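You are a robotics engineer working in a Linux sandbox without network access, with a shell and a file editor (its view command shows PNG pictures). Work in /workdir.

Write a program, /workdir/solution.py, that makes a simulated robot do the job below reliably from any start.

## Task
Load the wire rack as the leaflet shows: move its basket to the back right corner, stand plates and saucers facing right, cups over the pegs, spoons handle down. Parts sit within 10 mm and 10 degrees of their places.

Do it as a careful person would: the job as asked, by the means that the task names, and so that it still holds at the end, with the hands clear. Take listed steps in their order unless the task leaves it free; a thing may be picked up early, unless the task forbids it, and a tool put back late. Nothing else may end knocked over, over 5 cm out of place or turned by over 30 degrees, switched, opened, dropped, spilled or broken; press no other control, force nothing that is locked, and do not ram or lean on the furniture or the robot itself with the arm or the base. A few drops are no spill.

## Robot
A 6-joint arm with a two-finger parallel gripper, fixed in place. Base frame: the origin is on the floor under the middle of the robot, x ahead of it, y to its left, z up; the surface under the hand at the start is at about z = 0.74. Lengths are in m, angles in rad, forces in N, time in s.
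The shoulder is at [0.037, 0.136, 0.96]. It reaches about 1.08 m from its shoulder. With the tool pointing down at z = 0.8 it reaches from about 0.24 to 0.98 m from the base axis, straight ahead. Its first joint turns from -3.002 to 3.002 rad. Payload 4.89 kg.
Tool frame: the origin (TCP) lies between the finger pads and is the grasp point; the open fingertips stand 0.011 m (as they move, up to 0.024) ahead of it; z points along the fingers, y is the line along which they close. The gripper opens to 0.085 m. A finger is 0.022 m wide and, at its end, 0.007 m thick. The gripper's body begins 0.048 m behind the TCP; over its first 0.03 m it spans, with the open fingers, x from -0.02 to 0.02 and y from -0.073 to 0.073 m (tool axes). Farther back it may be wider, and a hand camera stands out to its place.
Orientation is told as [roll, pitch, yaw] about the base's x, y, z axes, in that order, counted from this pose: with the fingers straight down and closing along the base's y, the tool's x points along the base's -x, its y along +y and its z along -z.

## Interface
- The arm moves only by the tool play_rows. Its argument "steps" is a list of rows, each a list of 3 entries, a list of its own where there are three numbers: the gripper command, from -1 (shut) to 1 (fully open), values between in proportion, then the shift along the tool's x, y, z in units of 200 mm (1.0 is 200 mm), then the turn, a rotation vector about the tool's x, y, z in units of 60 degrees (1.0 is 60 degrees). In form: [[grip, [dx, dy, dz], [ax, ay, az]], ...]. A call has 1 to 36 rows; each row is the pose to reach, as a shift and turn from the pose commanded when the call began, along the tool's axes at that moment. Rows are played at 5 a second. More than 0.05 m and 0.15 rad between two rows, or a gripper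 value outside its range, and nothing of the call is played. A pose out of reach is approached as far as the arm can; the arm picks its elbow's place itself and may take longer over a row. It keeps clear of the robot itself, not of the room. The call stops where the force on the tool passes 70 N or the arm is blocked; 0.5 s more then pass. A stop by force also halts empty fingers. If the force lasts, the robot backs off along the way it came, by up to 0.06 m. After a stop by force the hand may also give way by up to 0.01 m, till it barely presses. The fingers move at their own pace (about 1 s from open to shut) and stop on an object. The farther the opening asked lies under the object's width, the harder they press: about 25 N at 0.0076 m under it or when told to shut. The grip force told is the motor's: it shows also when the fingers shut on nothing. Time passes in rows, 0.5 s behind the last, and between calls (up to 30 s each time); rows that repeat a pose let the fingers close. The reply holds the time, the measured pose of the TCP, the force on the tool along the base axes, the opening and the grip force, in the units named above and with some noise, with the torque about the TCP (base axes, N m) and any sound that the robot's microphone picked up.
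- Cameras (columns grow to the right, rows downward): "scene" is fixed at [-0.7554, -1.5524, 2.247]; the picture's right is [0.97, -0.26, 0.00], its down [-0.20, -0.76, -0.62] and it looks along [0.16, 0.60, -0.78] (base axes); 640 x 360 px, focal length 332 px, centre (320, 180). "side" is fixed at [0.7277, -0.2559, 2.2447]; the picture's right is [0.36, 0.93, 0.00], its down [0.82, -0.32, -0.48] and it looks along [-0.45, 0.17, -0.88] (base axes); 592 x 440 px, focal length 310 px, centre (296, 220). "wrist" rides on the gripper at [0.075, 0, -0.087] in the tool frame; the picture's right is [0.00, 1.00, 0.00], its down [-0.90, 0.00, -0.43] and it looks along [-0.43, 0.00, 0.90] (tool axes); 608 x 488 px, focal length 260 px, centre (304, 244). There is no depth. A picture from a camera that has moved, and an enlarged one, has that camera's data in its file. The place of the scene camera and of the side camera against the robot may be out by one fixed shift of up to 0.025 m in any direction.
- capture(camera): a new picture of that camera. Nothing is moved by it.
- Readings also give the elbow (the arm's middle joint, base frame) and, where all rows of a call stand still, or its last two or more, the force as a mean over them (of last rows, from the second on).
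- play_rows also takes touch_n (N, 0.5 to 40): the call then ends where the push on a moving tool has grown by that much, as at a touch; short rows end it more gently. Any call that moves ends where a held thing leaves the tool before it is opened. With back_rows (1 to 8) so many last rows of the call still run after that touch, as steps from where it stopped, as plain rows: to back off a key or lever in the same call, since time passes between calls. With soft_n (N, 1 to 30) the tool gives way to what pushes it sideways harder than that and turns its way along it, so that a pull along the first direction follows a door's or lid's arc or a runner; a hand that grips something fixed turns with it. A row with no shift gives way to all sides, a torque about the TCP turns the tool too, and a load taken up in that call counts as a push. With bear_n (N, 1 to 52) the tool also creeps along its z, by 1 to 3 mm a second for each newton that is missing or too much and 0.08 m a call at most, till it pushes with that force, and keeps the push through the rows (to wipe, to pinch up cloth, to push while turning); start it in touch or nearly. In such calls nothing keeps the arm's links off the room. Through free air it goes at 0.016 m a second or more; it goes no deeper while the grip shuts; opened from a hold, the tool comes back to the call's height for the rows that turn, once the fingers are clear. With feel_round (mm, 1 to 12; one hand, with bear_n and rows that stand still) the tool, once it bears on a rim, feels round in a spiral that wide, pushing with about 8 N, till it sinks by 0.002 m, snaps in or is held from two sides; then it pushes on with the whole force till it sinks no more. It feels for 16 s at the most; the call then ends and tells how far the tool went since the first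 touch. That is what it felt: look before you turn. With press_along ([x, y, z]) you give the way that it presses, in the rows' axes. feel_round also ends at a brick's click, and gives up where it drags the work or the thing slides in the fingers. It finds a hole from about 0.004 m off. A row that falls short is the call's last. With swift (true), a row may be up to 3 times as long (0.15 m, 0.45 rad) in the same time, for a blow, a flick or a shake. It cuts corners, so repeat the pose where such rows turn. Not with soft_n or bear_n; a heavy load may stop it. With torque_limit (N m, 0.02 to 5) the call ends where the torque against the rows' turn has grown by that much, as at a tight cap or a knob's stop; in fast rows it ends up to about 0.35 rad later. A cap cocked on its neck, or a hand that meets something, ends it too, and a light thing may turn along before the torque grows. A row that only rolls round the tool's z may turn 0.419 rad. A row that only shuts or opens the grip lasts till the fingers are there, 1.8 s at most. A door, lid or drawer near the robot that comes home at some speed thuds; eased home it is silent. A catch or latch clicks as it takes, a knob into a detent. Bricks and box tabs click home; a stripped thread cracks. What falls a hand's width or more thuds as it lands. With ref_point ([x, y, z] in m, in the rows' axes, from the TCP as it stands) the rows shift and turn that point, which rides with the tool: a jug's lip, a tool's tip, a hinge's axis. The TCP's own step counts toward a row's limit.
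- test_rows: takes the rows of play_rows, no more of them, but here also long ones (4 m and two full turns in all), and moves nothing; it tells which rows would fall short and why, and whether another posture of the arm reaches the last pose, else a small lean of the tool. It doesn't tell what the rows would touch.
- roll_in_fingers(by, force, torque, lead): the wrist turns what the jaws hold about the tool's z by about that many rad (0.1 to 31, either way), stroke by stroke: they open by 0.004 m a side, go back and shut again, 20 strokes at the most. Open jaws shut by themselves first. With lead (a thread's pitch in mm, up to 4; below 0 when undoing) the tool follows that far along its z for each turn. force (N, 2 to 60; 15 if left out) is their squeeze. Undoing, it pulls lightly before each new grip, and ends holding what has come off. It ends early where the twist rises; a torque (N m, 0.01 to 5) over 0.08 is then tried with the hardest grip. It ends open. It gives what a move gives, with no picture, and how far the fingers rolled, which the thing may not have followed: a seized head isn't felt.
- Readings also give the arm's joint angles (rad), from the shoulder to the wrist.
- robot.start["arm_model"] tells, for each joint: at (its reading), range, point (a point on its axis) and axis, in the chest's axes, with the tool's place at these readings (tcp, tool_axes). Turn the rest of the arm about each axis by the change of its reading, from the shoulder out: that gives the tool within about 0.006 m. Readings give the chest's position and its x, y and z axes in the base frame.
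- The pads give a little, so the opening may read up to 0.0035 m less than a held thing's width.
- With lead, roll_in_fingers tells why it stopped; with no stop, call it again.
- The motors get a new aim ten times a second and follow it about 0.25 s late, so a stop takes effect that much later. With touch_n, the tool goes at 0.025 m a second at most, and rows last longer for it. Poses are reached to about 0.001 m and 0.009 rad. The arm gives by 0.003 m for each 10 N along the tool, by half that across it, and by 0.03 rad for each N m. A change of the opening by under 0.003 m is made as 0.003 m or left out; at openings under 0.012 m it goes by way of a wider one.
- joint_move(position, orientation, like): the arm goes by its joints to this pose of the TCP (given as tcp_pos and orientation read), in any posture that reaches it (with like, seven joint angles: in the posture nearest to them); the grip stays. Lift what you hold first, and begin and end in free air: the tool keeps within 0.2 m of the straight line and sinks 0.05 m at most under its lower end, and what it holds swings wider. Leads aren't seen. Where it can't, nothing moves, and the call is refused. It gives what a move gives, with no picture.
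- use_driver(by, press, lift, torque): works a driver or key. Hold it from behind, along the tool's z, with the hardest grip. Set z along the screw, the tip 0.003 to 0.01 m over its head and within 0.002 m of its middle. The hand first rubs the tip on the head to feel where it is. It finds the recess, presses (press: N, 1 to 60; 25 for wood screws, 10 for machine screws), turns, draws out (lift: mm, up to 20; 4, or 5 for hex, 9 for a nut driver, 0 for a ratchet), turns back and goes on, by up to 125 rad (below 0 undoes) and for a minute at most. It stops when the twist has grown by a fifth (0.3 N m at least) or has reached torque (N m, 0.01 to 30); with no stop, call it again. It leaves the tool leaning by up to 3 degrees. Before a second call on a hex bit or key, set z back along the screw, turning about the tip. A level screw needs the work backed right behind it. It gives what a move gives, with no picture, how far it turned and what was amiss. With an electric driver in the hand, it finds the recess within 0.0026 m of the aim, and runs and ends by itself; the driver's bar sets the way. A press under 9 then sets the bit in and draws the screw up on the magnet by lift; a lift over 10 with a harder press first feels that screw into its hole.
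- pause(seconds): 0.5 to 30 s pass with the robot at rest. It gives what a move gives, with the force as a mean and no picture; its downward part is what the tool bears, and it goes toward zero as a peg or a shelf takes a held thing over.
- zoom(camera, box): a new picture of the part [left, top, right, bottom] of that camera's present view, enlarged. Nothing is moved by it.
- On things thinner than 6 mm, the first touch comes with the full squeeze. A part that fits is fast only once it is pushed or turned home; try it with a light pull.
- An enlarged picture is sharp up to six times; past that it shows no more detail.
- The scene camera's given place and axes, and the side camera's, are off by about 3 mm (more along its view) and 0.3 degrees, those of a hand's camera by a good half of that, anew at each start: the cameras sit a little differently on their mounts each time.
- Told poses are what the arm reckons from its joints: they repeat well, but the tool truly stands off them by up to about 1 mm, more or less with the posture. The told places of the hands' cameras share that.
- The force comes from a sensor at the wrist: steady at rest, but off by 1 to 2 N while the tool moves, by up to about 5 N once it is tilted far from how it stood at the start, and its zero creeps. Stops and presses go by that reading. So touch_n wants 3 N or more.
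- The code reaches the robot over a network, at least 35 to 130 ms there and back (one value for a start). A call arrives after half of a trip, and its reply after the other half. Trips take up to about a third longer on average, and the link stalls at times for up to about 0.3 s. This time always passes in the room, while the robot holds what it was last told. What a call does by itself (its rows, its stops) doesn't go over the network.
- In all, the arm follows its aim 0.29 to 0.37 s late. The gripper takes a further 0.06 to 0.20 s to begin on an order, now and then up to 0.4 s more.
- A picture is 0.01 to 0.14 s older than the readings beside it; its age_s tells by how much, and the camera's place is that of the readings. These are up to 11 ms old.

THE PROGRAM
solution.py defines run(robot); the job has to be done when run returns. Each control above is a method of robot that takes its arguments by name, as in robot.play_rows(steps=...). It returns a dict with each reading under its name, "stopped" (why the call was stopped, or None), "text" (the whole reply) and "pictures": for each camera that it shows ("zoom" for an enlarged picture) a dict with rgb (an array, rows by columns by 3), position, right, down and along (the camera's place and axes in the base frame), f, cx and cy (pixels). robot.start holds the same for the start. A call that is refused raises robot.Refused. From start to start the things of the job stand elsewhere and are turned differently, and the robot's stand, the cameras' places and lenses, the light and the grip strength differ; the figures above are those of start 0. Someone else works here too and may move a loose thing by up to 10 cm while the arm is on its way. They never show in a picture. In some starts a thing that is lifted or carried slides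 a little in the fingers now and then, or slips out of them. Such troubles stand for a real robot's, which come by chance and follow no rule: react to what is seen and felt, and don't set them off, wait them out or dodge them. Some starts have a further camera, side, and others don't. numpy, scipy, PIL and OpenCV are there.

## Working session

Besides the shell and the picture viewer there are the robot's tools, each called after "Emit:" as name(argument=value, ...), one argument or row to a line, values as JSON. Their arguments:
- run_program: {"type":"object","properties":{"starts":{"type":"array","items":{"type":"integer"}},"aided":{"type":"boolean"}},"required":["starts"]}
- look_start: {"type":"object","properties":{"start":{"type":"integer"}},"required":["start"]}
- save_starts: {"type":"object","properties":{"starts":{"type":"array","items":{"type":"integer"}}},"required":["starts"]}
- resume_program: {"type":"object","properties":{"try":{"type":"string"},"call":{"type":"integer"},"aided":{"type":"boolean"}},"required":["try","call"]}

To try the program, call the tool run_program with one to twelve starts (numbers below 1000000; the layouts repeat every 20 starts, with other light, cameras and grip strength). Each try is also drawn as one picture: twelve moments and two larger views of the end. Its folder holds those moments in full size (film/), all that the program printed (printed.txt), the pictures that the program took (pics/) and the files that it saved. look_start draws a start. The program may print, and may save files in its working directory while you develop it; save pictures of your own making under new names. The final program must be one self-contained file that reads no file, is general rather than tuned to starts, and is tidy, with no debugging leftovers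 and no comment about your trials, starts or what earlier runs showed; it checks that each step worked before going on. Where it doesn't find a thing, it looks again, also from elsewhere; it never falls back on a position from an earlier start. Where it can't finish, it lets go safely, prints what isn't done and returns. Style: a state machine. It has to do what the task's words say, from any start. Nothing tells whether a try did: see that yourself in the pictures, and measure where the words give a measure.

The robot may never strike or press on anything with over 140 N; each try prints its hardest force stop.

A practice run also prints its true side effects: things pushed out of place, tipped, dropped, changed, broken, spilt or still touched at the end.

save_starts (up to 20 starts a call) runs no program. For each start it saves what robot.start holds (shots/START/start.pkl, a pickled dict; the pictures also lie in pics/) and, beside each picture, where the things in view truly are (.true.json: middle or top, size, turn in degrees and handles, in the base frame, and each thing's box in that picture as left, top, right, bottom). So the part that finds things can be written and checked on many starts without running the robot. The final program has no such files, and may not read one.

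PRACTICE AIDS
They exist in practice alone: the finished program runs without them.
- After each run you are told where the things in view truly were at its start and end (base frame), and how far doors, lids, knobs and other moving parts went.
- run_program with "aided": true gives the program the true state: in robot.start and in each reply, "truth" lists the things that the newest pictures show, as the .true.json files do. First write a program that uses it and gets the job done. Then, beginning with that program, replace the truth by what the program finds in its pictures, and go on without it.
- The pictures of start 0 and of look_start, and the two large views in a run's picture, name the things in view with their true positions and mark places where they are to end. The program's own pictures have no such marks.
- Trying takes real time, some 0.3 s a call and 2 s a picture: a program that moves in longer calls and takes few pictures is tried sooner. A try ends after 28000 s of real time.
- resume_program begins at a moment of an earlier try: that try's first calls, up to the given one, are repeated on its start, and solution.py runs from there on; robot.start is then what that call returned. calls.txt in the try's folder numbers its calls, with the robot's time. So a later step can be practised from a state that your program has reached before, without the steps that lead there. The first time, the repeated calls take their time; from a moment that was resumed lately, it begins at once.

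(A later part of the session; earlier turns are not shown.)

```bash
cd /workdir && sed -n 900,1470p solution.py
```

```text
    def __init__(self, bench, part):
        self.bench, self.arm, self.part = bench, bench.arm, part

    def goal(self, place):
        return self.bench.rack @ place.where

    def aim(self, place):
        return self.goal(place)

    def sits_well(self, pose, place, strict):
        wanted, most = (self.aim(place), self.tolerance) if strict else (self.goal(place), LIMIT)
        return np.all(np.less(self.part.error(pose, wanted), most))

    def scan(self, views, poses, reach, step, count, apart):
        """Search round poses that are given in the rack's frame."""
        rack = self.bench.rack
        shifts = grid(span(reach[0], step), span(reach[1], step), [0]) @ rack.R.T
        return search(views, self.part.looks, [rack @ pose for pose in poses], shifts, step, count, apart)

    def confirmed(self, views, found, least, slack=None):
        """Those of the found poses that score well and whose outline fits, made exact, best first."""
        fits = [fit(views, self.part.outline, pose, slack or self.part.standing, (6, 4, 2.5, 1.5))
                for score, pose in found if score > least]
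        poses = []
        for pose, agreement in sorted(fits, key=lambda item: -item[1]):
            if agreement > self.part.sure and all(distance(pose, other) > 18 for other in poses):
                poses.append(pose)
        return poses

    def sight(self, pose):
        """A close picture of the thing."""
        return self.arm.picture(pose @ self.part.hull.mean(0), np.ptp(self.part.hull, axis=0).max() + 30)

    def seen(self, pose):
        """The thing's pose in a new picture from here."""
        pose, agreement = fit([self.sight(pose)], self.part.outline, pose, self.part.standing, (6, 4, 2.5, 1.5))
        if agreement < self.part.sure:
            raise Trouble('it is no longer where it was seen')
        return pose

    def pick(self, pose):
        """Hover over the thing till it is seen where it is expected, then grip it."""
        arm = self.arm
        for look in range(4):
            tool = self.grasp(pose)
            over = tool - tool.z * self.hover
            if not look or angle_between(tool.x, arm.tool.x) > 20:
                self.bench.travel(over - tool.z * 30, self.gap)
            arm.move(over, step=15, rest=3)
            before, pose = pose, self.seen(pose)
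            if distance(pose, before) < 3:
                self.reach(pose @ before.inv @ tool)
                return self.close(pose, self.way_out(pose))
        raise Trouble('it does not keep still')

    def reach(self, tool):
        """Put the open fingers round the thing."""
        arm = self.arm
        arm.move(tool - tool.z * self.hover, step=10)
        if arm.feel(tool, 5, arm.weigh()) and distance(arm.tool, tool) > 3:
            raise Trouble('the fingers met something on their way down')

    def close(self, pose, way):
        self.arm.move(gap=0, rest=2)
        self.bench.load = Load(self.part, self.arm.tool.inv @ pose, self.arm.tool, way)
        self.check_grip()

    def check_grip(self):
        if not self.part.width[0] < self.arm.gap < self.part.width[1]:
            raise Trouble('the fingers do not hold it as they should')

    def lift(self):
        self.arm.move(self.arm.tool + self.bench.load.way, step=12, rest=0)
        self.check_grip()

    def in_hand(self):
        """Look how the thing sits in the fingers, and where the rack is; return the thing's pose."""
        self.check_grip()
        tool, load = self.arm.tool, self.bench.load
        views = [self.sight(tool @ load.pose)]
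        found = search(views, self.part.outline, [tool @ load.as_gripped], self.slides @ tool.R.T, 1.5, 3, 4)
        pose, agreement = best_fit(views, self.part.outline, found, self.part.held, (4, 3, 2, 1.5))
        if agreement > self.part.sure:
            load.pose = tool.inv @ pose
        self.bench.follow_rack()
        return tool @ load.pose

    def seat(self, tool, up, doubt=7):
        """Lower the held thing along a line till it rests, within `doubt` of this pose of the tool."""
        arm = self.arm
        free = arm.weigh()
        if not (arm.feel(tool + up * doubt, 5, free) or arm.feel(tool - up * (doubt + 2), 1.5, free)):
            raise Trouble('nothing took the thing up where it should rest')
        if (arm.tool.p - tool.p) @ up > doubt + 7:
            raise Trouble('the thing met something on its way down')
        arm.move(arm.tool + up * 0.25 * max((arm.force - free) @ up - 1, 0))

    def put_back(self):
        """Lower the held thing where it was taken."""
        arm, load = self.arm, self.bench.load
        if distance(arm.tool, load.source) > np.linalg.norm(load.way) + 20:
            self.bench.travel(load.source + load.way)
        arm.feel(load.source, 3, arm.weigh())

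    def release(self, place, gap):
        """Open the fingers, and note the thing if it is left at its place."""
        pose, self.bench.load = self.arm.tool @ self.bench.load.pose, None
        if np.hypot(*(pose.p - self.goal(place).p)[:2]) < 50:
            place.left = pose
        self.arm.move(gap=gap, rest=2)


class BasketSkill(Skill):
    gap, tolerance = 35.0, (2.0, 1.5)

    def aim(self, place):
        """A little toward the front, since the spoons in it will lean toward the back."""
        return self.goal(place) - self.bench.rack.x * 3.5

    def find(self, attempt):
        eye = [(-60, 0, 380), (-60, 150, 420), (-60, -200, 420)][attempt]
        views, found = [self.bench.look(eye, (0, eye[1], 0))], []
        for foot in (SEAT, 0)[:attempt + 1]:
            poses = [level((0, eye[1], foot + BASKET.height), yaw) for yaw in range(-90, 90, 6)]
            found += self.scan(views, poses, (160, 220), 4, 4, 6)
        return self.confirmed(views, found, 1.5)[:1]

    def grasp(self, pose):
        tools = [pose @ level((0, 0, 0), yaw) @ BASKET.grasp for yaw in (0, 180)]
        return self.bench.roomiest(sorted(tools, key=lambda tool: tool.x @ self.bench.rack.x), self.gap, but=pose)

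    def way_out(self, pose):
        return EZ * 90

    def put(self, place):
        arm, bench = self.arm, self.bench
        bench.travel(bench.raised(self.goal(place) @ BASKET.grasp))
        self.in_hand()
        tools = [self.aim(place) @ level((0, 0, 0), yaw) @ bench.load.pose.inv for yaw in (0, 180)]
        tool = max(tools, key=lambda tool: tool.x @ arm.tool.x)
        arm.move(tool + EZ * 160, tool + EZ * 90, step=20)
        self.seat(tool, EZ)
        self.release(place, self.gap)

    def examine(self, place, attempt):
        target = place.where.p
        views = [self.bench.look(target + [(-40, 0, 200), (-90, -30, 200)][attempt], target, 190)]
        self.bench.follow_rack()
        poses = [place.where @ level((0, 0, 0), yaw) for yaw in span(16, 4)]
        return self.confirmed(views, self.scan(views, poses, (30, 40), 2, 2, 4), 1.3)


class DishSkill(Skill):
    gap, hover, tolerance = 24.0, 45.0, (6.0, 6.5)
    slides = np.array([(0, 0, 7.0)])  # how far a dish slid along the fingers hardly shows, but is felt

    def find(self, attempt):
        y, middle = [(170, 320), (230, 320), (-90, 50)][attempt]
        views = [self.bench.look((x, y, 300), (-30, middle - 10, 110), 250) for x in (-130, 0)]
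        foot = 7.5 if middle > 180 else 23
        poses = [on_edge((-30, middle, self.part.radius + foot), lean) for lean in range(-12 if attempt else 9, 24, 7)]
        found = self.confirmed(views, self.scan(views, poses, (100, 130), 2.5, 3, 20), 0.55)
        return sorted(found, key=lambda pose: pose.p @ self.bench.rack.y)

    def grasp(self, pose):
        return top_up(pose) @ self.part.grasp

    def way_out(self, pose):
        return unit(top_up(pose).y + 0.6 * EZ) * 100

    def put(self, place):
        """Slide the dish down between two pairs of tines, then lean it on the pair behind it."""
        arm, bench = self.arm, self.bench
        entry = on_edge(place.where.p + (0, self.part.slot_offset, 1), 7)
        up = bench.rack.R @ unit(EZ + EY * TINE_LEAN)
        bench.travel(self.grasp(bench.rack @ entry) + up * 175)
        now = top_up(self.in_hand())
        entry = bench.rack @ entry
        tool = entry @ now.inv @ arm.tool
        arm.move(tool + up * 175)
        self.seat(tool, up, doubt=14)
        foot = entry @ (0, 10 - self.part.radius, 0)
        arm.move(arm.tool.turned_about(foot, turn(bench.rack.x * -4.5)) + EZ, turn_step=1.5)
        self.release(place, 22)
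        arm.move(arm.tool - arm.tool.z * 45, step=15, rest=0)

    def examine(self, place, attempt):
        target = place.where.p + EZ * 25
        views = [self.bench.look(target + (x, [-120, -70][attempt], 185), target, 170) for x in (-70, 50)]
        poses = [on_edge(place.where.p + EY * (lean - 13) * 0.6, lean) for lean in range(-17, 20, 5)]
        found = self.confirmed(views, self.scan(views, poses, (10, 10), 2, 3, 5), 0.5)
        return [pose for pose in found if abs((self.goal(place).inv @ pose.p)[2] - 4) < 18]


class CupSkill(Skill):
    gap, hover = 70.0, 48.0

    def find(self, attempt):
        y, height, feet = [(-310, 350, [0]), (-360, 440, [0, -BOARD]), (-40, 440, [SEAT, 0])][attempt]
        views, found = [self.bench.look((x, y + aside, height), (50, y, 0)) for x, aside in ((20, 40), (-30, -40))], []
        for foot in feet:
            found += self.scan(views, [Pose((20, y - 30, foot))], (240, 200), 3, 6, 45)
        return sorted(self.confirmed(views, found, 1.1),
                      key=lambda pose: pose.p @ (self.bench.rack.x - 2 * self.bench.rack.y))

    def tools(self, pose):
        cup = Pose(pose.p, swing(EZ, pose.z) @ self.bench.rack.R)
        return [cup @ level((0, 0, 0), yaw) @ CUP.grasp for yaw in sorted(range(-180, 180, 15), key=abs)]

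    def grasp(self, pose):
        return self.bench.roomiest(self.tools(pose), 63, but=pose, enough=12)

    def reach(self, tool):
        room = clearance(tool, 63, self.bench.obstacles(but=tool @ CUP.grasp.inv))
        self.arm.opening = min(self.gap, 63 + room)
        super().reach(tool)

    def close(self, pose, way):
        now, tool = self.seen(pose), self.arm.tool
        if distance(now, pose) > 5:
            raise Trouble('it has moved between the fingers')
        super().close(Pose(now.p - tool.y * ((now.p - tool.p) @ tool.y), tool.R @ DOWN), way)

    def way_out(self, pose):
        return EZ * 60

    def put(self, place):
        arm, bench = self.arm, self.bench
        bench.travel(bench.roomiest(self.tools(self.goal(place)), 62, enough=15) + EZ * 120)
        now = self.in_hand()
        tool = arm.tool.turned_about(now.p, swing(now.z, EZ)) + (self.goal(place).p - now.p)
        arm.move(tool + EZ * 85, step=12)
        self.seat(tool, EZ)
        self.release(place, 62)
        arm.move(arm.tool + EZ * 50, step=15, rest=0)

    def examine(self, place, attempt):
        target = place.where @ (0, 0, 45)
        views = [self.bench.look(target + (x, y, 240), target, 110) for x, y in
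                 [((0, -60), (-50, 10)), ((20, 40), (-60, -60))][attempt]]
        return self.confirmed(views, self.scan(views, [place.where], (35, 35), 2, 1, 45), 0.95, CUP.seated)


class SpoonSkill(Skill):
    """A lying spoon is taken by its neck and let into its hole from the front, where it comes to
    face the front. It is then taken by its bowl, turned round and set on its handle."""
    gap, hover, tolerance = 18.0, 35.0, (7.8, 7.2)

    def sits_well(self, pose, place, strict):
        """One that leans on no wall of its hole may yet fall over."""
        leaning = abs((pose @ SPOON.bowl - self.in_hole(place).p) @ self.bench.rack.x) > HOLE - 1.5
        return super().sits_well(pose, place, strict) and (leaning or not strict)

    def find(self, attempt):
        rack = self.bench.rack
        x, y, height, width = [(-120, -315, 290, 260), (-160, -345, 320, 330), (-30, -330, 380, 420)][attempt]
        views = [self.bench.look((x, y + aside, height), (x + 30, y, 0), width) for aside in (45, -45)]
        bowls = []
        for z in (11, 7 - BOARD)[:attempt + 1]:
            poses = [level((-30, -355, z), yaw) for yaw in range(0, 180, 20)]
            bowls += [bowl for score, bowl in self.scan(views, poses, (240, 160), 3, 6, 15) if score > 0.3]
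        stems = [Pose(R=turn(EZ * (flip + yaw)) @ turn(EY * pitch)) @ Pose(-SPOON.bowl)
                 for flip, yaw, pitch in grid([0, 180], span(20, 2), span(12, 12))]
        shifts = grid(span(1.5, 1.5), span(1.5, 1.5), span(4, 4))
        found = [search(views, SPOON.outline, [bowl @ stem for stem in stems], shifts, 2)[0] for bowl in bowls]
        if attempt and found:  # a stray spoon shows poorly in so wide a view
            found = [max(found, key=lambda item: item[0])]
            spot = rack.inv @ found[0][1].p
            views = [self.bench.look((spot[0] - 30, spot[1] + aside, 290), spot, 170) for aside in (60, -60)]
        return sorted(self.confirmed(views, found, 0.5, SPOON.lying), key=lambda pose: -pose.p @ rack.y)

    def grasp(self, pose):
        """Slanted, ready for the hole; or, if it lies too flat or too cramped for that, any way that fits."""
        board = self.bench.rack.p[2]
        ground = board if pose.p[2] > board - 6 else board - BOARD
        slanted = grid([0], [35], [8, 0, -8, -16], [0, 6, -6, 12, -12, 18, -18]) if pose.p[2] > ground + 7 else []
        tools = [pose @ Pose(EX * along, turn(EX * roll) @ turn(EY * pitch) @ turn(EZ * flip) @ DOWN)
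                 for flip, pitch, along, roll in
                 (*slanted, *grid([0, 180], [0, -25], [0, -14, -28], [0, 15, -15, 30, -30]))]
        tools = [kept_above(tool - tool.z * 20, hand_corners(self.gap), ground + 1) for tool in tools]
        return self.bench.roomiest(tools, self.gap, but=pose, enough=5)

    def way_out(self, pose):
        return EZ * 40

    def in_hole(self, place):
        """The spoon's pose when it stands upright in the middle of the hole, as the basket is now."""
        basket = place.holder.thing
        if not basket:
            raise Trouble('the basket is not to be seen')
        basket = level(basket.p, self.bench.yaw + wrap(heading(basket.x) - self.bench.yaw, 180))
        return basket @ place.holder.where.inv @ place.where

    def pick(self, pose):
        """The fingers close on a standing spoon so that its neck and its foot come off the hole's walls."""
        if pose.x[2] < 0.7:
            return super().pick(pose)
        bench, foot, neck = self.bench, pose @ SPOON.tip, pose @ AT_LID
        hole = self.in_hole(next(place for place in bench.places if place.thing is pose)).p

        def tipped(face):
            low = foot + face * np.clip((hole - foot) @ face, -3, 3)
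            up = unit(neck + face * ((hole - neck) @ face) - low)
            side = unit(np.cross(face, up))
            return Pose(low, np.column_stack([up, side, np.cross(up, side)])) @ Pose(-SPOON.tip)

        yaws = sorted(range(0, 360, 10), key=lambda yaw: abs(wrap(yaw, 180)))
        faces = sorted((turn(EZ * yaw) @ bench.rack.x for yaw in yaws),
                       key=lambda face: max(angle_between(face, pose.z), 35))
        tool = bench.roomiest([tipped(face) @ SPOON.bowl_grasp @ level((aside, 0, 0), flip)
                               for face in faces if angle_between(face, pose.z) < 75
                               for flip in (0, 180) for aside in (0, 2.5, -2.5, 5, -5, 7, -7)], 44, enough=3)
        bench.travel(tool - tool.z * self.hover, 44)
        self.reach(tool)
        pose = tipped(unit(tool.y * [1, 1, 0]) * np.sign(tool.y @ pose.z))
        self.close(pose, (hole - pose @ (-20, 0, 0)) * [1, 1, 0] + EZ * 30)

    def put(self, place):
        slant = angle_between(self.bench.load.pose.x, -EZ)
        if slant < 25:
            self.stand(place)
        elif slant < 70:
            self.insert(place)
        else:
            self.lay(place)

    def lay(self, place):
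        """Lay the spoon on its rest again, as far from the rack and the other spoons as can be."""
        arm, bench = self.arm, self.bench
        taken = np.array([-205] + [(bench.rack.inv @ pose.p)[1] for pose in bench.loose[SPOON]])
        y = max(span(75, 3) - 315, key=lambda y: abs(taken - y).min())
        tool = bench.roomiest([bench.rack @ level((-86, y, 12.5), yaw) @ bench.load.pose.inv
                               for yaw in (0, -20, 20)], self.gap, enough=3)
        over = tool + EZ * 35
        arm.move(arm.tool + EZ * max(over.p[2] - arm.tool.p[2], 0), over, step=15, turn_step=6)
        arm.feel(tool, 5, arm.weigh())
        self.release(place, self.gap)
        arm.move(arm.tool - arm.tool.z * 25, step=10, rest=0)

    def insert(self, place):
        """Let the spoon down along itself, turned and tilted no more than the hand needs for room."""
        arm, bench, held = self.arm, self.bench, self.bench.load.pose
        hole = self.in_hole(place) @ Pose(AT_LID)
        outward = np.sign((hole.p - place.holder.thing.p) @ hole.y)
        ways, tools = grid([4, 8], [0, 4, 8, 12], span(40, 8)), []
        for lift, tilt, yaw in sorted(ways, key=lambda way: abs(way) @ (2, 0.5, 1)):
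            spoon = hole @ level((0, 0, 0), tilt * outward) @ Pose(R=turn(EX * (180 + yaw)))
            lowest = (spoon @ held.inv @ hand_corners(12.5)[:8])[:, 2].min()
            tools.append(spoon @ held.inv + spoon.x * (hole.p[2] + lift - lowest))
        tool = bench.roomiest(tools, 12.5, enough=3.5)
        up = (tool @ held).x
        bench.travel(tool + up * 85)
        self.check_grip()
        free = arm.weigh()
        for offset in np.array([(0, 0, 0), (0, 0, 6), (0, 0, -6), (0, 4, 0), (0, -4, 0)]) @ hole.R.T:
            arm.move(tool + offset + up * 72, step=10)
            if not arm.feel(tool + offset + up * 42, 2.5, free):
                break
            arm.move(arm.tool + up * 12, step=10)
        else:
            raise Trouble('the spoon does not find its hole')
        if arm.feel(tool + offset, 5, free) and arm.tool.p[2] > tool.p[2] + 15:
            raise Trouble('the spoon does not go down into its hole')
        self.release(place, 12.5)
        arm.move(arm.tool + unit(-tool.z * [1, 1, 0]) * 14, step=5, rest=0)

    def stand(self, place):
        """Turn the lifted spoon in its hole and set it down, leaning on the back of the hole,
        or on its front if the basket stands too far back for that."""
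        arm, held, goal = self.arm, self.bench.load.pose, self.in_hole(place)
        now = arm.tool @ held
        upright = arm.tool.turned_about(now.p, swing(now.x, EZ)) + (goal.p + EZ * 30 - now.p)
        twist = lean_and_yaw(goal @ held.inv)[1] - lean_and_yaw(upright)[1]
        arm.move(upright, step=8, turn_step=3)
        arm.move(*(upright.turned_about(goal.p, turn(EZ * twist * share)) for share in (0.25, 0.5, 0.75, 1)))
        self.check_grip()
        way = goal.z if (goal.p - self.goal(place).p) @ goal.z < 1.8 else -goal.z
        leaning = goal.turned_about(goal @ SPOON.tip, turn(np.cross(EZ, way) * 3.6)) + way * 1.2
        self.seat(leaning @ held.inv, EZ)
        self.release(place, 32)
        arm.move(arm.tool + EZ * 35, step=10, rest=0)

    def examine(self, place, attempt):
        bench, goal = self.bench, self.in_hole(place)
        target = bench.rack.inv @ (goal @ (40, 0, 0))
        views = [bench.look(target + offset, target, 85) for offset in
                 [((-150, -90, 160), (-170, 0, 165), (-130, 80, 175)),
                  ((-190, -50, 160), (-110, -110, 170), (-110, 20, 180))][attempt]]
        facing, poses = 180 * ((place.thing or place.left).z @ goal.z < 0), []
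        for back, aside, twist in grid(span(12, 6), span(12, 6), span(80, 20)):
            R = turn((0, -back, aside)) @ turn(EX * (facing + twist))
            foot = SPOON.tip - R[:, 0] * BASKET_FLOOR * [0, 1, 1]
            poses.append(goal @ Pose(foot, R) @ Pose(-SPOON.tip))
        shifts = grid([0], span(7.5, 1.5), span(7.5, 1.5)) @ goal.R.T
        fits = [fit(views, SPOON.top_outline, pose, SPOON.upright, (2.5, 2, 1.5))
                for _, pose in search(views, SPOON.top_looks, poses, shifts, 1.5, 4, 3)]
        pose = choose(views, SPOON.top_looks, [pose for pose, _ in fits])
        pose, agreement = fit(views, SPOON.top_outline, self.by_neck(views, pose, place), SPOON.leaning, (2, 1.5))
        return [self.by_joint(views, pose)] if agreement > SPOON.sure_upright else []

    def by_neck(self, views, pose, place):
        """The bowl shows where the spoon is; its lean shows better in the neck, down into the hole."""
        place.holder.thing = fit(views, BASKET.outline, place.holder.thing, (3, 3, 0.5, 0, 0, 1), (4, 3, 2, 1.5))[0]
        hole = self.in_hole(place) @ IN_HOLE.inv
        for view in views:
            view.window = hole
        poses = [pose @ Pose(SPOON.bowl, turn(angles)) @ Pose(-SPOON.bowl)
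                 for angles in grid([0], span(8, 0.8), span(14, 0.7))]
        through = [pose for pose in poses if np.all(abs(hole.inv @ (pose @ AT_LID))[:2] < (HOLE - 0.5, HOLE - 2))]
        return choose(views, lambda eye: SPOON.neck, through or [pose])

    def by_joint(self, views, pose):
        """The outline fits either face; turn the pose round if the stem's joint clearly shows the other."""
        hollow = [(pose.inv @ view.camera.p)[2] > 0 for view in views]
        step = np.mean([SPOON.joint_step(view, pose) for view in views])
        if all(hollow) and step < 0.065 or not any(hollow) and step > 0.085:
            return pose.nudged((0, 0, 1.6, 180, 0, 0))
        return pose


# ---------------------------------------------------------------- the state machine

MOST_TRIES = 10  # for one place
EMPTY = 1.5  # opening of fingers that hold nothing


def leaflet(bench):
    """The places in the leaflet's order; the outer spoons go first, which leaves room for the hand."""
    plate, saucer = DishSkill(bench, PLATE), DishSkill(bench, SAUCER)
    cup, spoon = CupSkill(bench, CUP), SpoonSkill(bench, SPOON)
    basket = Place('basket', BasketSkill(bench, BASKET), Pose((104, -85, SEAT + BASKET.height)))
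    return (
        [basket]
        + [Place(f'plate {k + 1}', plate, on_edge((-58, TINES[k] - 3.5, 98), 13)) for k in range(3)]
        + [Place(f'saucer {k + 1}', saucer, on_edge((-58, TINES[k + 3] - 6, 87), 13)) for k in range(3)]
        + [Place(f'cup {k + 1}', cup, Pose((x, y, SEAT)))
           for k, (x, y) in enumerate([(85, 126), (85, 36), (5, -126), (-85, -126)])]
        + [Place(f'spoon {k + 1}', spoon, basket.where @ Pose(EY * BASKET.holes[k]) @ IN_HOLE, basket)
           for k in (0, 3, 1, 2)])


class Loader:
    """Each state is a method that does its step and returns the next state, or None at the end."""

    def __init__(self, robot):
        self.bench = Bench(robot)
        self.arm, self.refused = self.bench.arm, robot.Refused
        self.places = self.bench.places = leaflet(self.bench)
        self.place = self.target = None
        self.tried = []  # the poses of the loose things that the hand went for

    def run(self):
        after_trouble = {self.survey: self.report, self.let_go: self.choose,
                         self.check: self.choose, self.finish: self.report}
        state = self.survey
        while state:
            try:
                state = state()
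            except (Trouble, self.refused) as trouble:
                print(f'{self.place.label if self.place else "rack"}: {trouble}')
                state = after_trouble.get(state, self.recover)

    def survey(self):
        self.bench.survey()
        return self.choose

    def choose(self):
        """Take the first place that is not in order; when there is none, look them all over."""
        for self.place in self.places:
            if not self.place.good and self.place.tries < MOST_TRIES:
                self.place.tries += 1
                return self.check_holder if self.place.holder else self.find
        for self.place in self.places:
            if self.place.thing and not self.place.checked:
                return self.check
        return self.finish

    def check_holder(self):
        holder = self.place.holder
        self.examine(holder)
        if not holder.thing:
            self.place.tries += 2
            raise Trouble(f'the {holder.label} is not there to take it')
        return self.find if holder.good or holder.tries >= MOST_TRIES else self.choose

    def find(self):
        """The thing to pick: the one that sits badly in the place, or else a loose one.

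        A loose thing that was tried twice and is still there waits for the others.
        """
        skill, self.target = self.place.skill, self.place.thing
        if self.target:
            return self.pick
        placed = [place.thing for place in self.places if place.thing]
        for attempt in range(3):
            found = [pose for pose in skill.find(attempt) if all(distance(pose, other) > 15 for other in placed)]
            found.sort(key=lambda pose: sum(distance(pose, other) < 10 for other in self.tried) // 2)
            self.bench.loose[skill.part] = found
            if found:
                self.target = found.pop(0)
                self.tried.append(self.target)
                return self.pick
        self.place.tries += 3
        raise Trouble('none is to be seen')

    def pick(self):
        for place in self.places:
            place.checked = False
        self.place.skill.pick(self.target)
        self.place.thing = self.place.left = None
        return self.lift

    def lift(self):
        self.place.skill.lift()
        return self.put

    def put(self):
        self.place.skill.put(self.place)
        return self.check

    def check(self):
        self.place.checked = True
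        if self.place.left:
            self.examine(self.place)
        return self.choose

    def examine(self, place):
        """Measure the thing in the place; look from elsewhere before it counts as missing or as moved."""
        skill, settled = place.skill, place.good
        strict = not settled and place.tries <= MOST_TRIES / 2
        found, good = [], False
        for attempt in range(2):
            found = skill.examine(place, attempt) or found
            good = bool(found) and skill.sits_well(found[0], place, strict)
            if good or found and not settled:
                break
        place.thing, place.good = found[0] if found else None, good

    def recover(self):
        """What is still held gets one more try, and is then put back."""
        load = self.bench.load
        if load and self.arm.gap > EMPTY:
            load.troubles += 1
            if load.troubles == 1 and distance(self.arm.tool, load.source) > 20:
                return self.put
            if load.troubles <= 2:
                return self.put_back
        return self.let_go

    def put_back(self):
        self.place.skill.put_back()
        return self.let_go

    def let_go(self):
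        if self.bench.load:
            self.place.skill.release(self.place, max(self.place.skill.gap, min(self.arm.gap + 12, 85)))
        self.arm.move(self.bench.raised(self.arm.tool), step=15)
        return self.check

    def finish(self):
        self.arm.move(self.bench.raised(self.arm.tool + EZ * 80))
        return self.report

    def report(self):
        undone = [place.label for place in self.places if not place.good]
        print('Not done: ' + ', '.join(undone) if undone else 'The rack is loaded.')


def run(robot):
    Loader(robot).run()
```

```bash
cd /workdir && cat runs/030_start225/printed.txt; ls runs/030_start225; awk 'length>120' solution.py
```

```text
spoon 4: the fingers do not hold it as they should
The rack is loaded.
calls.txt
film
film.png
log.pkl
log.txt
pics
printed.txt
solution.py
way.pkl
```

```bash
cd /workdir && tail -90 runs/030_start225/log.txt | cut -c1-220; cat dev/trace.py | head -60
```

```text
      [283] stand [  98.9 -150.4  181.9] 7.3 [-0.3 -0.4 -1. ] B T[101 -85  83] y-90 t0 S T[  98 -151  121] y4 t90
      [285] feel [ 108.3 -151.1  159.5] 7.3 [-0.5  0.  -0.9] B T[101 -85  83] y-90 t0 S T[ 104 -152   99] y2 t94
      [286] feel [ 108.4 -150.7  151.9] 7.3 [-0.6  0.4  0.2] B T[101 -85  83] y-90 t0 S T[ 104 -152   91] y2 t94
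    touch [ 0.  -0.1 -8.9] [-0.6  0.4  0.2]
      [288] feel [ 108.9 -151.2  151.9] 7.3 [-0.4  0.1  0.2] B T[101 -85  83] y-90 t0 S T[ 104 -152   91] y0 t94
    touch [-0.5  0.4 -8.9] [-0.4  0.1  0.2]
    felt [-0.2  0.2  0.7]
      [290] seat [ 108.9 -151.2  151.9] 7.3 [-0.6  0.1 -0.3] B T[101 -85  83] y-90 t0 S T[ 104 -152   91] y0 t94
      [291] release [ 108.9 -151.2  151.9] 31.8 [-0.6  0.  -0.5] B T[101 -85  83] y-90 t0 S T[ 105 -152   91] y2 t95
      [292] stand [ 108.3 -151.2  186.9] 31.8 [-0.6 -0.1 -1.4] B T[101 -85  83] y-90 t0 S T[ 105 -152   91] y2 t95
      [293] travel [ 108.6 -150.9  212.7] 31.8 [-0.3 -0.5 -1.3] B T[101 -85  83] y-90 t0 S T[ 105 -152   91] y2 t95
[299] spoon 4 exam GOOD [ 106.1 -151.6   90. ] lean[5. 0.] f2 | T[ 105 -152   91] y2 t95 [0.91, 0.9, 0.69, 0.84, 0.76, 0.91]
      [300] travel [138.2 -84.7 213.2] 31.8 [-0.8 -0.3 -0.5] B T[101 -85  83] y-90 t0 S T[105 -21  91] y0 t95
  rack [688.3  34.7 760.9] 0.1 [0.49]
[302] basket exam GOOD [102.1 -84.7  82.1] y0.1 t0.0 | T[102 -85  83] y-90 t0 [0.49, 0.81, 0.81]
[307] spoon 2 find 2 [ -86.8 -342.7   11.9] y0 | T[ -87 -343   12] y0 t0 [1.0, 1.0]
  [315] took 6.6 yaw-0 [ -87.5 -342.6   11.9] y-0 | T[ -87 -343   12] y0 t1 [0.9]
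      [317] travel [ 84.4 -38.2 213.8] 6.6 [-1.1 -1.7  2. ] B T[102 -85  83] y-90 t0 S T[103 -44 196] y92 t91
      [319] insert [ 86.  -40.4 200. ] 6.6 [-1.1 -1.7  2.1] B T[102 -85  83] y-90 t0 S T[104 -46 182] y94 t92
      [320] feel [ 85.8 -43.6 171.1] 6.6 [-1.  -2.3  2.2] B T[102 -85  83] y-90 t0 S T[104 -49 153] y94 t92
      [321] feel [ 85.7 -50.6 129.1] 6.6 [-1.4 -2.1  2.3] B T[102 -85  83] y-90 t0 S T[104 -56 111] y91 t91
      [322] release [ 85.6 -50.6 129.1] 12.9 [-1.4 -2.   2.5] B T[102 -85  83] y-90 t0 S T[109 -52  90] y-30 t78
      [323] insert [ 72.5 -47.1 128.8] 12.9 [-1.3 -2.   2. ] B T[102 -85  83] y-90 t0 S T[109 -57  89] y-45 t78
[330] spoon 2 exam bad [109.9 -56.9  88.6] lean[  9. -10.] f173 | T[109 -57  89] y-45 t78 [0.76, 0.73, 0.61, 0.54, 0.69, 0.84]
      [331] travel [137.8 -85.  214.2] 12.9 [-0.8 -0.1 -0.4] B T[102 -85  83] y-90 t0 S T[109 -57  89] y-45 t78
  rack [688.4  34.5 760.9] 0.09 [0.49]
[333] basket exam GOOD [102.1 -84.6  82.1] y0.1 t0.0 | T[101 -85  83] y-90 t0 [0.49, 0.79, 0.78]
      [334] travel [106.4 -70.7 186.4] 44.1 [-0.2  0.  -0.7] B T[101 -85  83] y-90 t0 S T[109 -57  89] y-45 t78
      [335] reach [106.  -71.7 186.7] 44.1 [ 0.2 -0.2 -0.9] B T[101 -85  83] y-90 t0 S T[109 -57  89] y-45 t78
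      [337] feel [106.2 -65.1 151.1] 44.1 [-0.1 -0.4 -0.6] B T[101 -85  83] y-90 t0 S T[109 -57  89] y-45 t78
      [338] close [106.1 -65.  151.5] 6.6 [-0.1 -0.2 -0.3] B T[101 -85  83] y-90 t0 S T[104 -56  90] y-81 t88
  [338] took 6.6 yaw-90 [104.2 -56.5  89.8] lean[  1. -10.] f-180 | T[104 -56  90] y-81 t88 []
      [339] lift [106.4 -67.9 181.2] 6.6 [ 0.  -0.2 -1.2] B T[101 -85  83] y-90 t0 S T[105 -60 120] y-81 t88
      [340] stand [105.1 -54.2 182.8] 6.6 [-0.7  0.1 -0.9] B T[101 -85  83] y-90 t0 S T[105 -57 121] y-36 t90
      [341] stand [ 99.4 -60.  181.3] 6.6 [-0.8  0.2 -1.2] B T[101 -85  83] y-90 t0 S T[100 -59 120] y77 t90
      [343] feel [108.3 -58.7 159.7] 6.6 [-0.3  0.1 -0.4] B T[101 -85  83] y-90 t0 S T[105 -58  98] y6 t93
      [344] feel [108.6 -58.5 152.8] 6.6 [-0.6 -0.4 -0.1] B T[101 -85  83] y-90 t0 S T[105 -58  91] y9 t94
    touch [-0.2 -0.6 -9.7] [-0.6 -0.4 -0.1]
      [346] feel [108.7 -58.5 152.8] 6.6 [-0.5 -0.4 -0.2] B T[101 -85  83] y-90 t0 S T[105 -58  91] y9 t94
    touch [-0.3 -0.6 -9.7] [-0.5 -0.4 -0.2]
    felt [-0.  -0.1  0.9]
      [348] seat [108.7 -58.5 152.8] 6.6 [-0.6  0.  -0.2] B T[101 -85  83] y-90 t0 S T[105 -58  91] y9 t94
      [349] release [107.7 -58.3 152.8] 31.8 [-0.4  0.1 -0.3] B T[101 -85  83] y-90 t0 S T[106 -58  91] y0 t95
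      [350] stand [107.7 -58.1 187.2] 31.8 [-0.2  0.  -0.9] B T[101 -85  83] y-90 t0 S T[106 -58  91] y0 t95
      [351] travel [108.  -59.  212.3] 31.8 [-0.4  0.  -0.7] B T[101 -85  83] y-90 t0 S T[106 -58  91] y0 t95
[357] spoon 2 exam GOOD [106.3 -58.4  90.2] lean[5. 0.] f-1 | T[106 -58  91] y0 t95 [0.87, 0.87, 0.69, 0.9, 0.67, 0.88]
      [358] travel [138.6 -84.6 213.9] 31.8 [-0.6 -0.4 -0.5] B T[101 -85  83] y-90 t0 S T[106 -58  91] y0 t95
  rack [688.2  34.2 760.9] 0.17 [0.49]
[360] basket exam GOOD [102.  -85.4  82. ] y-0.0 t0.0 | T[102 -85  83] y-90 t0 [0.49, 0.78, 0.78]
[365] spoon 3 find 1 [ -87.1 -395.    11.7] y-0 | T[ -87 -395   12] y0 t0 [1.0]
  [373] took 6.6 yaw-0 [ -88.  -395.    11.7] y-0 | T[ -87 -395   12] y0 t0 [0.9]
      [375] travel [  84.1 -131.   213.7] 6.3 [ 0.1 -1.9  2. ] B T[102 -85  83] y-90 t0 S T[ 102 -126  192] y-89 t91
      [377] insert [  85.5 -130.1  201.5] 6.3 [ 0.1 -2.   1.8] B T[102 -85  83] y-90 t0 S T[ 103 -125  180] y-86 t91
      [378] feel [  85.9 -126.1  172. ] 6.3 [-0.2 -2.   2.1] B T[102 -85  83] y-90 t0 S T[ 104 -121  150] y-89 t91
      [379] feel [  85.7 -119.3  130.4] 6.3 [-0.1 -2.   1.5] B T[102 -85  83] y-90 t0 S T[ 104 -114  109] y-86 t91
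      [380] release [  85.7 -119.4  130.5] 12.9 [-0.2 -2.4  1.9] B T[102 -85  83] y-90 t0 S T[ 108 -114   89] y45 t79
      [381] insert [  71.4 -123.1  130.4] 12.9 [-0.2 -2.1  1.7] B T[102 -85  83] y-90 t0 S T[ 108 -114   89] y45 t79
[388] spoon 3 exam bad [ 109.8 -114.2   87.1] lean[11. 11.] f-178 | T[ 108 -114   89] y45 t79 [0.8, 0.71, 0.63, 0.63, 0.71, 0.77]
      [389] travel [138.2 -83.8 214.6] 12.9 [-0.7  0.  -0.5] B T[102 -85  83] y-90 t0 S T[106 -58  91] y0 t95
  rack [688.4  34.3 760.9] 0.13 [0.49]
[391] basket exam GOOD [102.2 -85.4  82. ] y0.0 t0.0 | T[101 -85  83] y-90 t0 [0.49, 0.74, 0.74]
      [392] travel [ 110.  -100.5  185.2] 44.1 [-1.  -0.2  0. ] B T[101 -85  83] y-90 t0 S T[ 108 -114   89] y45 t79
      [393] reach [ 109.8 -100.5  184.4] 44.1 [-1.2  0.   0.4] B T[101 -85  83] y-90 t0 S T[ 108 -114   89] y45 t79
      [395] feel [ 108.  -106.8  150.7] 44.1 [-0.8 -0.1  0. ] B T[101 -85  83] y-90 t0 S T[ 108 -114   89] y45 t79
      [396] close [ 107.6 -106.7  150.8] 7.3 [-1.   0.   0.2] B T[101 -85  83] y-90 t0 S T[ 103 -114   90] y69 t86
  [396] took 7.3 yaw-91 [ 104.  -114.    88.5] lean[ 3. 11.] f179 | T[ 103 -114   90] y69 t86 []
      [397] lift [ 110.  -102.3  180.4] 7.3 [-0.9  0.  -0.8] B T[101 -84  83] y-90 t0 S T[ 105 -110  120] y70 t86
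      [398] stand [ 104.2 -118.6  183.1] 7.3 [ 0.1  0.  -0.5] B T[101 -84  83] y-90 t0 S T[ 103 -114  122] y-46 t89
      [399] stand [  99.9 -108.   182. ] 7.3 [-1.1 -0.2 -0.6] B T[101 -84  83] y-90 t0 S T[ 100 -114  121] y112 t90
      [401] feel [ 108.7 -108.4  159.6] 7.3 [-0.4 -0.3 -0.6] B T[101 -84  83] y-90 t0 S T[ 105 -115   99] y16 t93
      [402] feel [ 109.1 -108.5  152. ] 7.3 [-0.2  0.1 -0.1] B T[101 -84  83] y-90 t0 S T[ 104 -115   91] y6 t94
    touch [ 0.   0.2 -8.6] [-0.2  0.1 -0.1]
      [404] feel [ 109.1 -108.5  152. ] 7.3 [-0.3  0.1 -0.8] B T[101 -84  83] y-90 t0 S T[ 104 -115   91] y5 t94
    touch [ 0.   0.2 -8.6] [-0.3  0.1 -0.8]
    felt [0.2 0.2 0.4]
      [406] seat [ 109.1 -108.5  152. ] 7.3 [-0.2 -0.1 -0.5] B T[101 -84  83] y-90 t0 S T[ 104 -115   91] y5 t94
      [407] release [ 109.1 -108.5  152. ] 31.8 [-0.2 -0.1 -0.7] B T[101 -84  83] y-90 t0 S T[ 105 -115   91] y0 t95
      [408] stand [ 109.  -108.   186.9] 31.8 [-0.7  0.3 -0.7] B T[101 -84  83] y-90 t0 S T[ 105 -115   91] y0 t95
      [409] travel [ 109.1 -108.   212. ] 31.8 [-0.3  0.2 -1. ] B T[101 -84  83] y-90 t0 S T[ 105 -115   91] y0 t95
[415] spoon 3 exam GOOD [ 107.1 -114.8   89.9] lean[4. 0.] f1 | T[ 105 -115   91] y0 t95 [0.91, 0.87, 0.8, 0.86, 0.69, 0.93]
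  rack [688.6  34.5 760.9] 0.17 [0.48]
[418] basket exam GOOD [102.1 -84.2  82. ] y0.0 t0.0 | T[101 -84  83] y-90 t0 [0.48, 0.72, 0.74]
[422] cup 1 exam GOOD [ 84.7 125.8  48.8] t0.4 | T[ 84 126  51] y-45 t0 [0.95]
[426] cup 2 exam GOOD [84.5 36.6 49.6] t0.4 | T[84 36 51] y-135 t0 [0.89]
[430] cup 3 exam GOOD [   4.8 -126.1   49.5] t1.0 | T[   4 -126   51] y-32 t0 [0.89]
[434] cup 4 exam GOOD [ -85.6 -126.8   49.5] t0.4 | T[ -87 -126   51] y-45 t0 [0.92]
[440] spoon 1 exam GOOD [105.8 -19.7  90.4] lean[ 5. -0.] f-0 | T[105 -20  91] y0 t95 [0.92, 0.67, 0.57, 0.67, 0.76, 0.92]
[446] spoon 4 exam GOOD [ 106.3 -151.2   89.9] lean[5. 0.] f2 | T[ 105 -151   91] y2 t95 [0.92, 0.83, 0.92, 0.69, 0.7, 0.92]
[452] spoon 2 exam GOOD [106.1 -57.2  90.2] lean[5. 0.] f0 | T[105 -57  91] y0 t95 [0.83, 0.7, 0.58, 0.68, 0.65, 0.85]
 The rack is loaded. [ 69.6  37.9 326.8] 31.8 []
OUT = open('log.txt', 'w')
def note(*a): OUT.write(' '.join(str(x) for x in a) + '\n'); OUT.flush()
def _truth(B, name, p):
    c = [t for t in (B.arm.robot.truth or []) if name in t['name'] and 'cutlery' not in t['name']]
    if not c: return '-'
    t = min(c, key=lambda t: np.linalg.norm(np.array(t['centre']) * 1000 - p))
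    return f"T{(B.rack.inv @ (np.array(t['centre']) * 1000)).round().astype(int)} y{t['yaw'] - round(B.yaw):.0f} t{t['tilt']}"
def _centre(part, pose): return pose @ {'basket': (0, 0, -19), 'cup': (0, 0, 30), 'spoon': (0, 0, -2.4)}.get(part.name, (0, 0, 0))
def _desc(B, part, pose):
    l = B.rack.inv @ pose; c = _centre(part, pose)
    ang = {'basket': f'y{heading(l.x):.1f} t{angle_between(l.z, EZ):.1f}', 'cup': f't{angle_between(l.z, EZ):.1f}',
           'spoon': f'lean{np.degrees(l.x[:2]).round()} f{heading(l.z):.0f}' if l.x[2] > .5 else f'y{heading(l.x):.0f}'}.get(part.name, f'l{np.degrees(np.arcsin(np.clip(l.z[2], -1, 1))):.1f} y{heading(l.z):.0f}')
    return f'{(B.rack.inv @ c).round(1)} {ang} | {_truth(B, part.name, c)}'
_fit = fit; AGREE = []
def fit(*a, **k):
    r = _fit(*a, **k); AGREE.append(round(float(r[1]), 2)); return r
def _wrap(cls, name, after):
    f = getattr(cls, name)
    def g(self, *a, **k):
        r = f(self, *a, **k); after(self, r, *a); return r
    setattr(cls, name, g)
def _agree():
    s = str(AGREE[-6:]); AGREE.clear(); return s
_wrap(Loader, 'survey', lambda s, r: note('survey', s.bench.rack.p, round(s.bench.yaw, 2), s.arm.mount, _agree()))
_wrap(Loader, 'find', lambda s, r: s.target is not s.place.thing and note(f'[{s.arm.robot.n}] {s.place.label} find', 1 + len(s.bench.loose[s.place.skill.part]), _desc(s.bench, s.place.skill.part, s.target), _agree()))
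_wrap(Skill, 'close', lambda s, r, pose, way: note(f'  [{s.arm.robot.n}] took', round(s.arm.gap, 1), f'yaw{lean_and_yaw(s.arm.tool)[1] - s.bench.yaw:.0f}', _desc(s.bench, s.part, pose), _agree()))
_wrap(Skill, 'in_hand', lambda s, r: note('  hand', _desc(s.bench, s.part, r), _agree()))
_wrap(Bench, 'follow_rack', lambda s, r: note('  rack', s.rack.p, round(s.yaw, 2), AGREE[-1:]))
_wrap(Loader, 'examine', lambda s, r, p: note(f'[{s.arm.robot.n}] {p.label} exam', 'GOOD' if p.good else 'bad', _desc(s.bench, p.skill.part, p.thing or p.skill.goal(p)) if p.thing else 'NONE ' + _truth(s.bench, p.skill.part.name, p.skill.goal(p).p), _agree()))
_print = print
def print(*a):
    _print(*a); B = BENCH
    note(f'[{B.arm.robot.n}] TROUBLE' if ':' in a[0] else '', *a, B.rack and (B.rack.inv @ B.arm.tool.p), round(B.arm.gap, 1), _agree())
_move = Arm.move
def _mv(self, *a, **k):
    B = BENCH
    if B.rack: WAY.extend((LOADER.place and LOADER.place.label, (B.rack.inv @ w).p, (B.rack.inv @ w).R) for w in a)
    r = _move(self, *a, **k)
    if VERBOSE and LOADER.place and 'spoon' in LOADER.place.label and (B.rack.inv @ self.tool.p)[2] < 215 and (B.rack.inv @ self.tool.p)[0] > 50:
        import inspect
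        note(f'      [{self.robot.n}]', inspect.stack()[1].function, (B.rack.inv @ self.tool.p), round(self.gap, 1), self.force, 'B', _truth(B, 'basket', self.tool.p), 'S', _truth(B, 'spoon', self.tool.p))
    if r: note('    touch', (a[-1].p - self.tool.p).round(1), self.force)
    return r
Arm.move = _mv
_feel = Arm.feel
def _fl(self, goal, step, free):
    r = _feel(self, goal, step, free)
    if r: note('    felt', self.force - free)
    return r
Arm.feel = _fl
_vo = Arm.view_of
def _vo2(self, picture):
    v = _vo(self, picture); B = globals().get('BENCH')
    if B and B.rack: LOG[-1]['rack'] = (B.rack.p, B.rack.R); LOG[-1]['place'] = LOADER.place and LOADER.place.label
    return v
Arm.view_of = _vo2
WAY = []; VERBOSE = True
def run(robot):
    global BENCH, LOADER
    L = LOADER = Loader(_Spy(robot)); BENCH = L.bench
```

```bash
cd /workdir && grep -n -B22 -A16 TROUBLE runs/030_start225/log.txt | cut -c1-220; echo ------; grep -n -B12 -A12 TROUBLE runs/030_start242/log.txt | cut -c1-220
```

```text
60-      [201] feel [107.6 -20.3 152. ] 44.1 [-0.5 -0.1 -0.2] B T[101 -85  83] y-90 t0 S T[108 -15  90] y-24 t81
61-      [202] close [107.5 -20.3 152.1] 6.6 [-0.3 -0.1  0.1] B T[101 -85  83] y-90 t0 S T[103 -15  91] y-46 t86
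62-  [202] took 6.6 yaw-90 [103.8 -15.6  90.3] lean[ 4. -4.] f-179 | T[103 -15  91] y-46 t86 []
63-      [203] lift [109.3 -24.9 182.1] 7.3 [ 0.1  0.2 -1.3] B T[101 -85  83] y-90 t0 S T[105 -19 121] y-47 t86
64-      [204] stand [104.6 -19.  182.5] 7.3 [-0.3 -0.3 -0.8] B T[101 -85  83] y-90 t0 S T[104 -18 121] y41 t90
65-      [205] stand [100.  -18.4 181.4] 7.3 [-0.2  0.2 -1. ] B T[101 -85  83] y-90 t0 S T[100 -21 120] y-6 t90
66-      [207] feel [109.4 -18.4 158.8] 7.3 [-0.2  0.2 -0.4] B T[101 -85  83] y-90 t0 S T[105 -21  97] y2 t94
67-      [208] feel [109.2 -18.6 152.8] 7.3 [-0.4  0.1  0.3] B T[101 -85  83] y-90 t0 S T[106 -21  91] y1 t94
68-    touch [-0.  -0.1 -9.9] [-0.4  0.1  0.3]
69-      [210] feel [109.3 -18.6 152.8] 7.3 [-0.2  0.   0.2] B T[101 -85  83] y-90 t0 S T[106 -21  91] y1 t94
70-    touch [-0.1 -0.1 -9.9] [-0.2  0.   0.2]
71-    felt [-0.3 -0.1  0.7]
72-      [212] seat [109.4 -18.6 152.8] 7.3 [-0.4  0.  -0.4] B T[101 -85  83] y-90 t0 S T[105 -21  91] y-1 t94
73-      [213] release [109.4 -18.6 152.8] 31.8 [-0.4  0.  -0.3] B T[101 -85  83] y-90 t0 S T[106 -21  91] y0 t95
74-      [214] stand [109.5 -18.5 187.7] 31.8 [-0.2 -0.1 -0.8] B T[101 -85  83] y-90 t0 S T[106 -21  91] y0 t95
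75-      [215] travel [109.3 -18.5 212.8] 31.8 [-0.3  0.  -1. ] B T[101 -85  83] y-90 t0 S T[106 -21  91] y0 t95
76-[221] spoon 1 exam GOOD [107.7 -21.   90.1] lean[4. 1.] f-1 | T[106 -21  91] y0 t95 [0.95, 0.62, 0.94, 0.95, 0.8, 0.87]
77-      [222] travel [138.1 -84.6 213.8] 31.8 [-0.5 -0.3 -0.7] B T[101 -85  83] y-90 t0 S T[106 -21  91] y0 t95
78-  rack [688.5  34.3 760.9] 0.12 [0.48]
79-[224] basket exam GOOD [101.7 -84.7  82. ] y-0.2 t0.0 | T[101 -85  83] y-90 t0 [0.48, 0.85, 0.85]
80-[229] spoon 4 find 3 [ -87.1 -289.5   11.6] y0 | T[ -87 -289   12] y0 t0 [1.0, 1.0, 1.0]
81-  [237] took 6.6 yaw0 [ -87.9 -289.3   11.6] y-0 | T[ -88 -289   12] y1 t0 [0.93]
82:[238] TROUBLE spoon 4: the fingers do not hold it as they should [ -68.7 -289.    70.4] 0.0 []
83-      [242] travel [139.  -84.6 212.6] 17.8 [-0.1  0.2 -0.2] B T[101 -85  83] y-90 t0 S T[105 -21  91] y0 t95
84-  rack [688.6  34.6 760.9] 0.08 [0.5]
85-[244] basket exam GOOD [101.8 -84.7  82. ] y-0.2 t0.0 | T[101 -85  83] y-90 t0 [0.5, 0.85, 0.84]
86-[249] spoon 4 find 3 [-100.3 -293.4   10.9] y10 | T[-101 -292   12] y10 t1 [1.0, 0.96, 1.0]
87-  [257] took 6.6 yaw10 [-101.3 -293.2   10.9] y10 | T[-101 -293   12] y10 t1 [0.93]
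88-      [259] travel [  85.1 -152.3  212.7] 6.6 [-0.1 -2.2  2.1] B T[101 -85  83] y-90 t0 S T[ 103 -153  194] y-8 t90
89-      [261] insert [  85.  -151.2  200.4] 6.6 [-0.4 -1.9  1.8] B T[101 -85  83] y-90 t0 S T[ 103 -152  182] y157 t90
90-      [262] feel [  84.8 -150.   169.4] 6.6 [-0.2 -1.8  2. ] B T[101 -85  83] y-90 t0 S T[ 103 -151  151] y108 t90
91-      [263] feel [  84.3 -151.4  128.2] 6.6 [-0.4 -1.8  2.2] B T[101 -85  83] y-90 t0 S T[ 103 -152  110] y159 t90
92-      [264] release [  84.3 -151.4  128.2] 12.9 [-0.6 -1.8  2.4] B T[101 -85  83] y-90 t0 S T[ 107 -148   89] y47 t79
93-      [265] insert [  70.  -151.3  128.2] 12.9 [-0.2 -1.7  2.2] B T[101 -85  83] y-90 t0 S T[ 107 -148   89] y47 t79
94-[272] spoon 4 exam bad [ 109.5 -147.6   87.4] lean[10. 12.] f177 | T[ 107 -148   89] y47 t79 [0.94, 0.73, 0.8, 0.47, 0.75, 0.95]
95-      [273] travel [138.1 -84.6 213.8] 12.9 [-0.5 -0.  -0.5] B T[101 -85  83] y-90 t0 S T[105 -21  91] y0 t95
96-  rack [688.5  34.5 760.9] 0.11 [0.49]
97-[275] basket exam GOOD [101.7 -84.7  82.1] y-0.0 t0.0 | T[101 -85  83] y-90 t0 [0.49, 0.84, 0.84]
98-      [276] travel [ 109.1 -126.7  183.6] 44.1 [-1.  -0.5  0. ] B T[101 -85  83] y-90 t0 S T[ 107 -148   89] y47 t79
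------
70-    touch [-0.2 -0.2 -8.7] [ 0.5 -0.8  1.5]
71-    felt [-0.1 -0.5  1.1]
72-      [212] seat [109.1 -18.2 151.9] 7.2 [ 0.3 -1.   1.4] B T[103 -84  82] y-90 t0 S T[105 -18  90] y2 t93
73-      [213] release [109.1 -18.2 151.9] 32.0 [ 0.3 -1.   1.1] B T[103 -84  82] y-90 t0 S T[107 -18  90] y1 t95
74-      [214] stand [108.5 -18.2 186.2] 32.0 [ 0.3 -1.1  0. ] B T[103 -84  82] y-90 t0 S T[107 -18  90] y1 t95
75-      [215] travel [108.5 -18.  212.8] 32.0 [ 0.2 -0.7  0.1] B T[103 -84  82] y-90 t0 S T[107 -18  90] y1 t95
76-[221] spoon 1 exam GOOD [105.7 -18.4  90.3] lean[ 5. -0.] f1 | T[107 -18  90] y1 t95 [0.94, 0.69, 0.95, 0.66, 0.8, 0.95]
77-      [222] travel [138.8 -85.6 214.3] 32.0 [ 0.  -0.7  0.5] B T[103 -84  82] y-90 t0 S T[107 -18  90] y1 t95
78-  rack [687.   33.6 761.6] 0.01 [0.45]
79-[224] basket exam GOOD [101.7 -84.5  82. ] y-0.1 t0.0 | T[103 -84  82] y-90 t0 [0.45, 0.9, 0.9]
80-[229] spoon 4 find 3 [ -86.5 -289.1   11.1] y0 | T[ -85 -289   11] y0 t0 [0.98, 0.99, 0.99]
81-  [237] took 6.8 yaw-0 [ -87.2 -289.1   11.1] y-0 | T[ -85 -289   11] y0 t0 [0.95]
82:[240] TROUBLE spoon 4: it slipped out of the fingers [ -67.6 -290.1  204.1] 0.0 []
83-      [244] travel [139.9 -85.3 214.7] 18.0 [ 0.1 -0.7  0.6] B T[103 -84  82] y-90 t0 S T[107 -18  90] y1 t95
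84-  rack [687.   33.8 761.6] -0.05 [0.47]
85-[246] basket exam GOOD [101.8 -84.6  82. ] y0.0 t0.0 | T[103 -84  82] y-90 t0 [0.47, 0.9, 0.89]
86-[251] spoon 4 find 3 [-132.8 -287.5   12.6] y1 | T[-133 -287   11] y0 t9 [0.93, 1.0, 1.0]
87-  [259] took 9.2 yaw0 [-132.7 -287.4   12.5] y0 | T[-133 -288   11] y1 t9 [0.88]
88-    touch [-0.6  0.5 -3.2] [ 0.8 -1.1  1.5]
89-    touch [-0.6  0.5 -3.2] [ 0.5 -1.1  1.4]
90-    felt [ 0.1 -0.1  0.7]
91-      [270] travel [139.2 -85.  214. ] 18.0 [ 0.7 -0.6  1.1] B T[103 -84  82] y-90 t0 S T[107 -18  90] y1 t95
92-  rack [687.   33.9 761.6] 0.02 [0.45]
93-[272] basket exam GOOD [101.7 -84.7  82.1] y-0.1 t0.0 | T[103 -84  82] y-90 t0 [0.45, 0.9, 0.9]
94-[277] spoon 4 find 3 [ -86.1 -274.    11.3] y0 | T[ -85 -274   11] y0 t0 [0.99, 0.99, 0.99]
```

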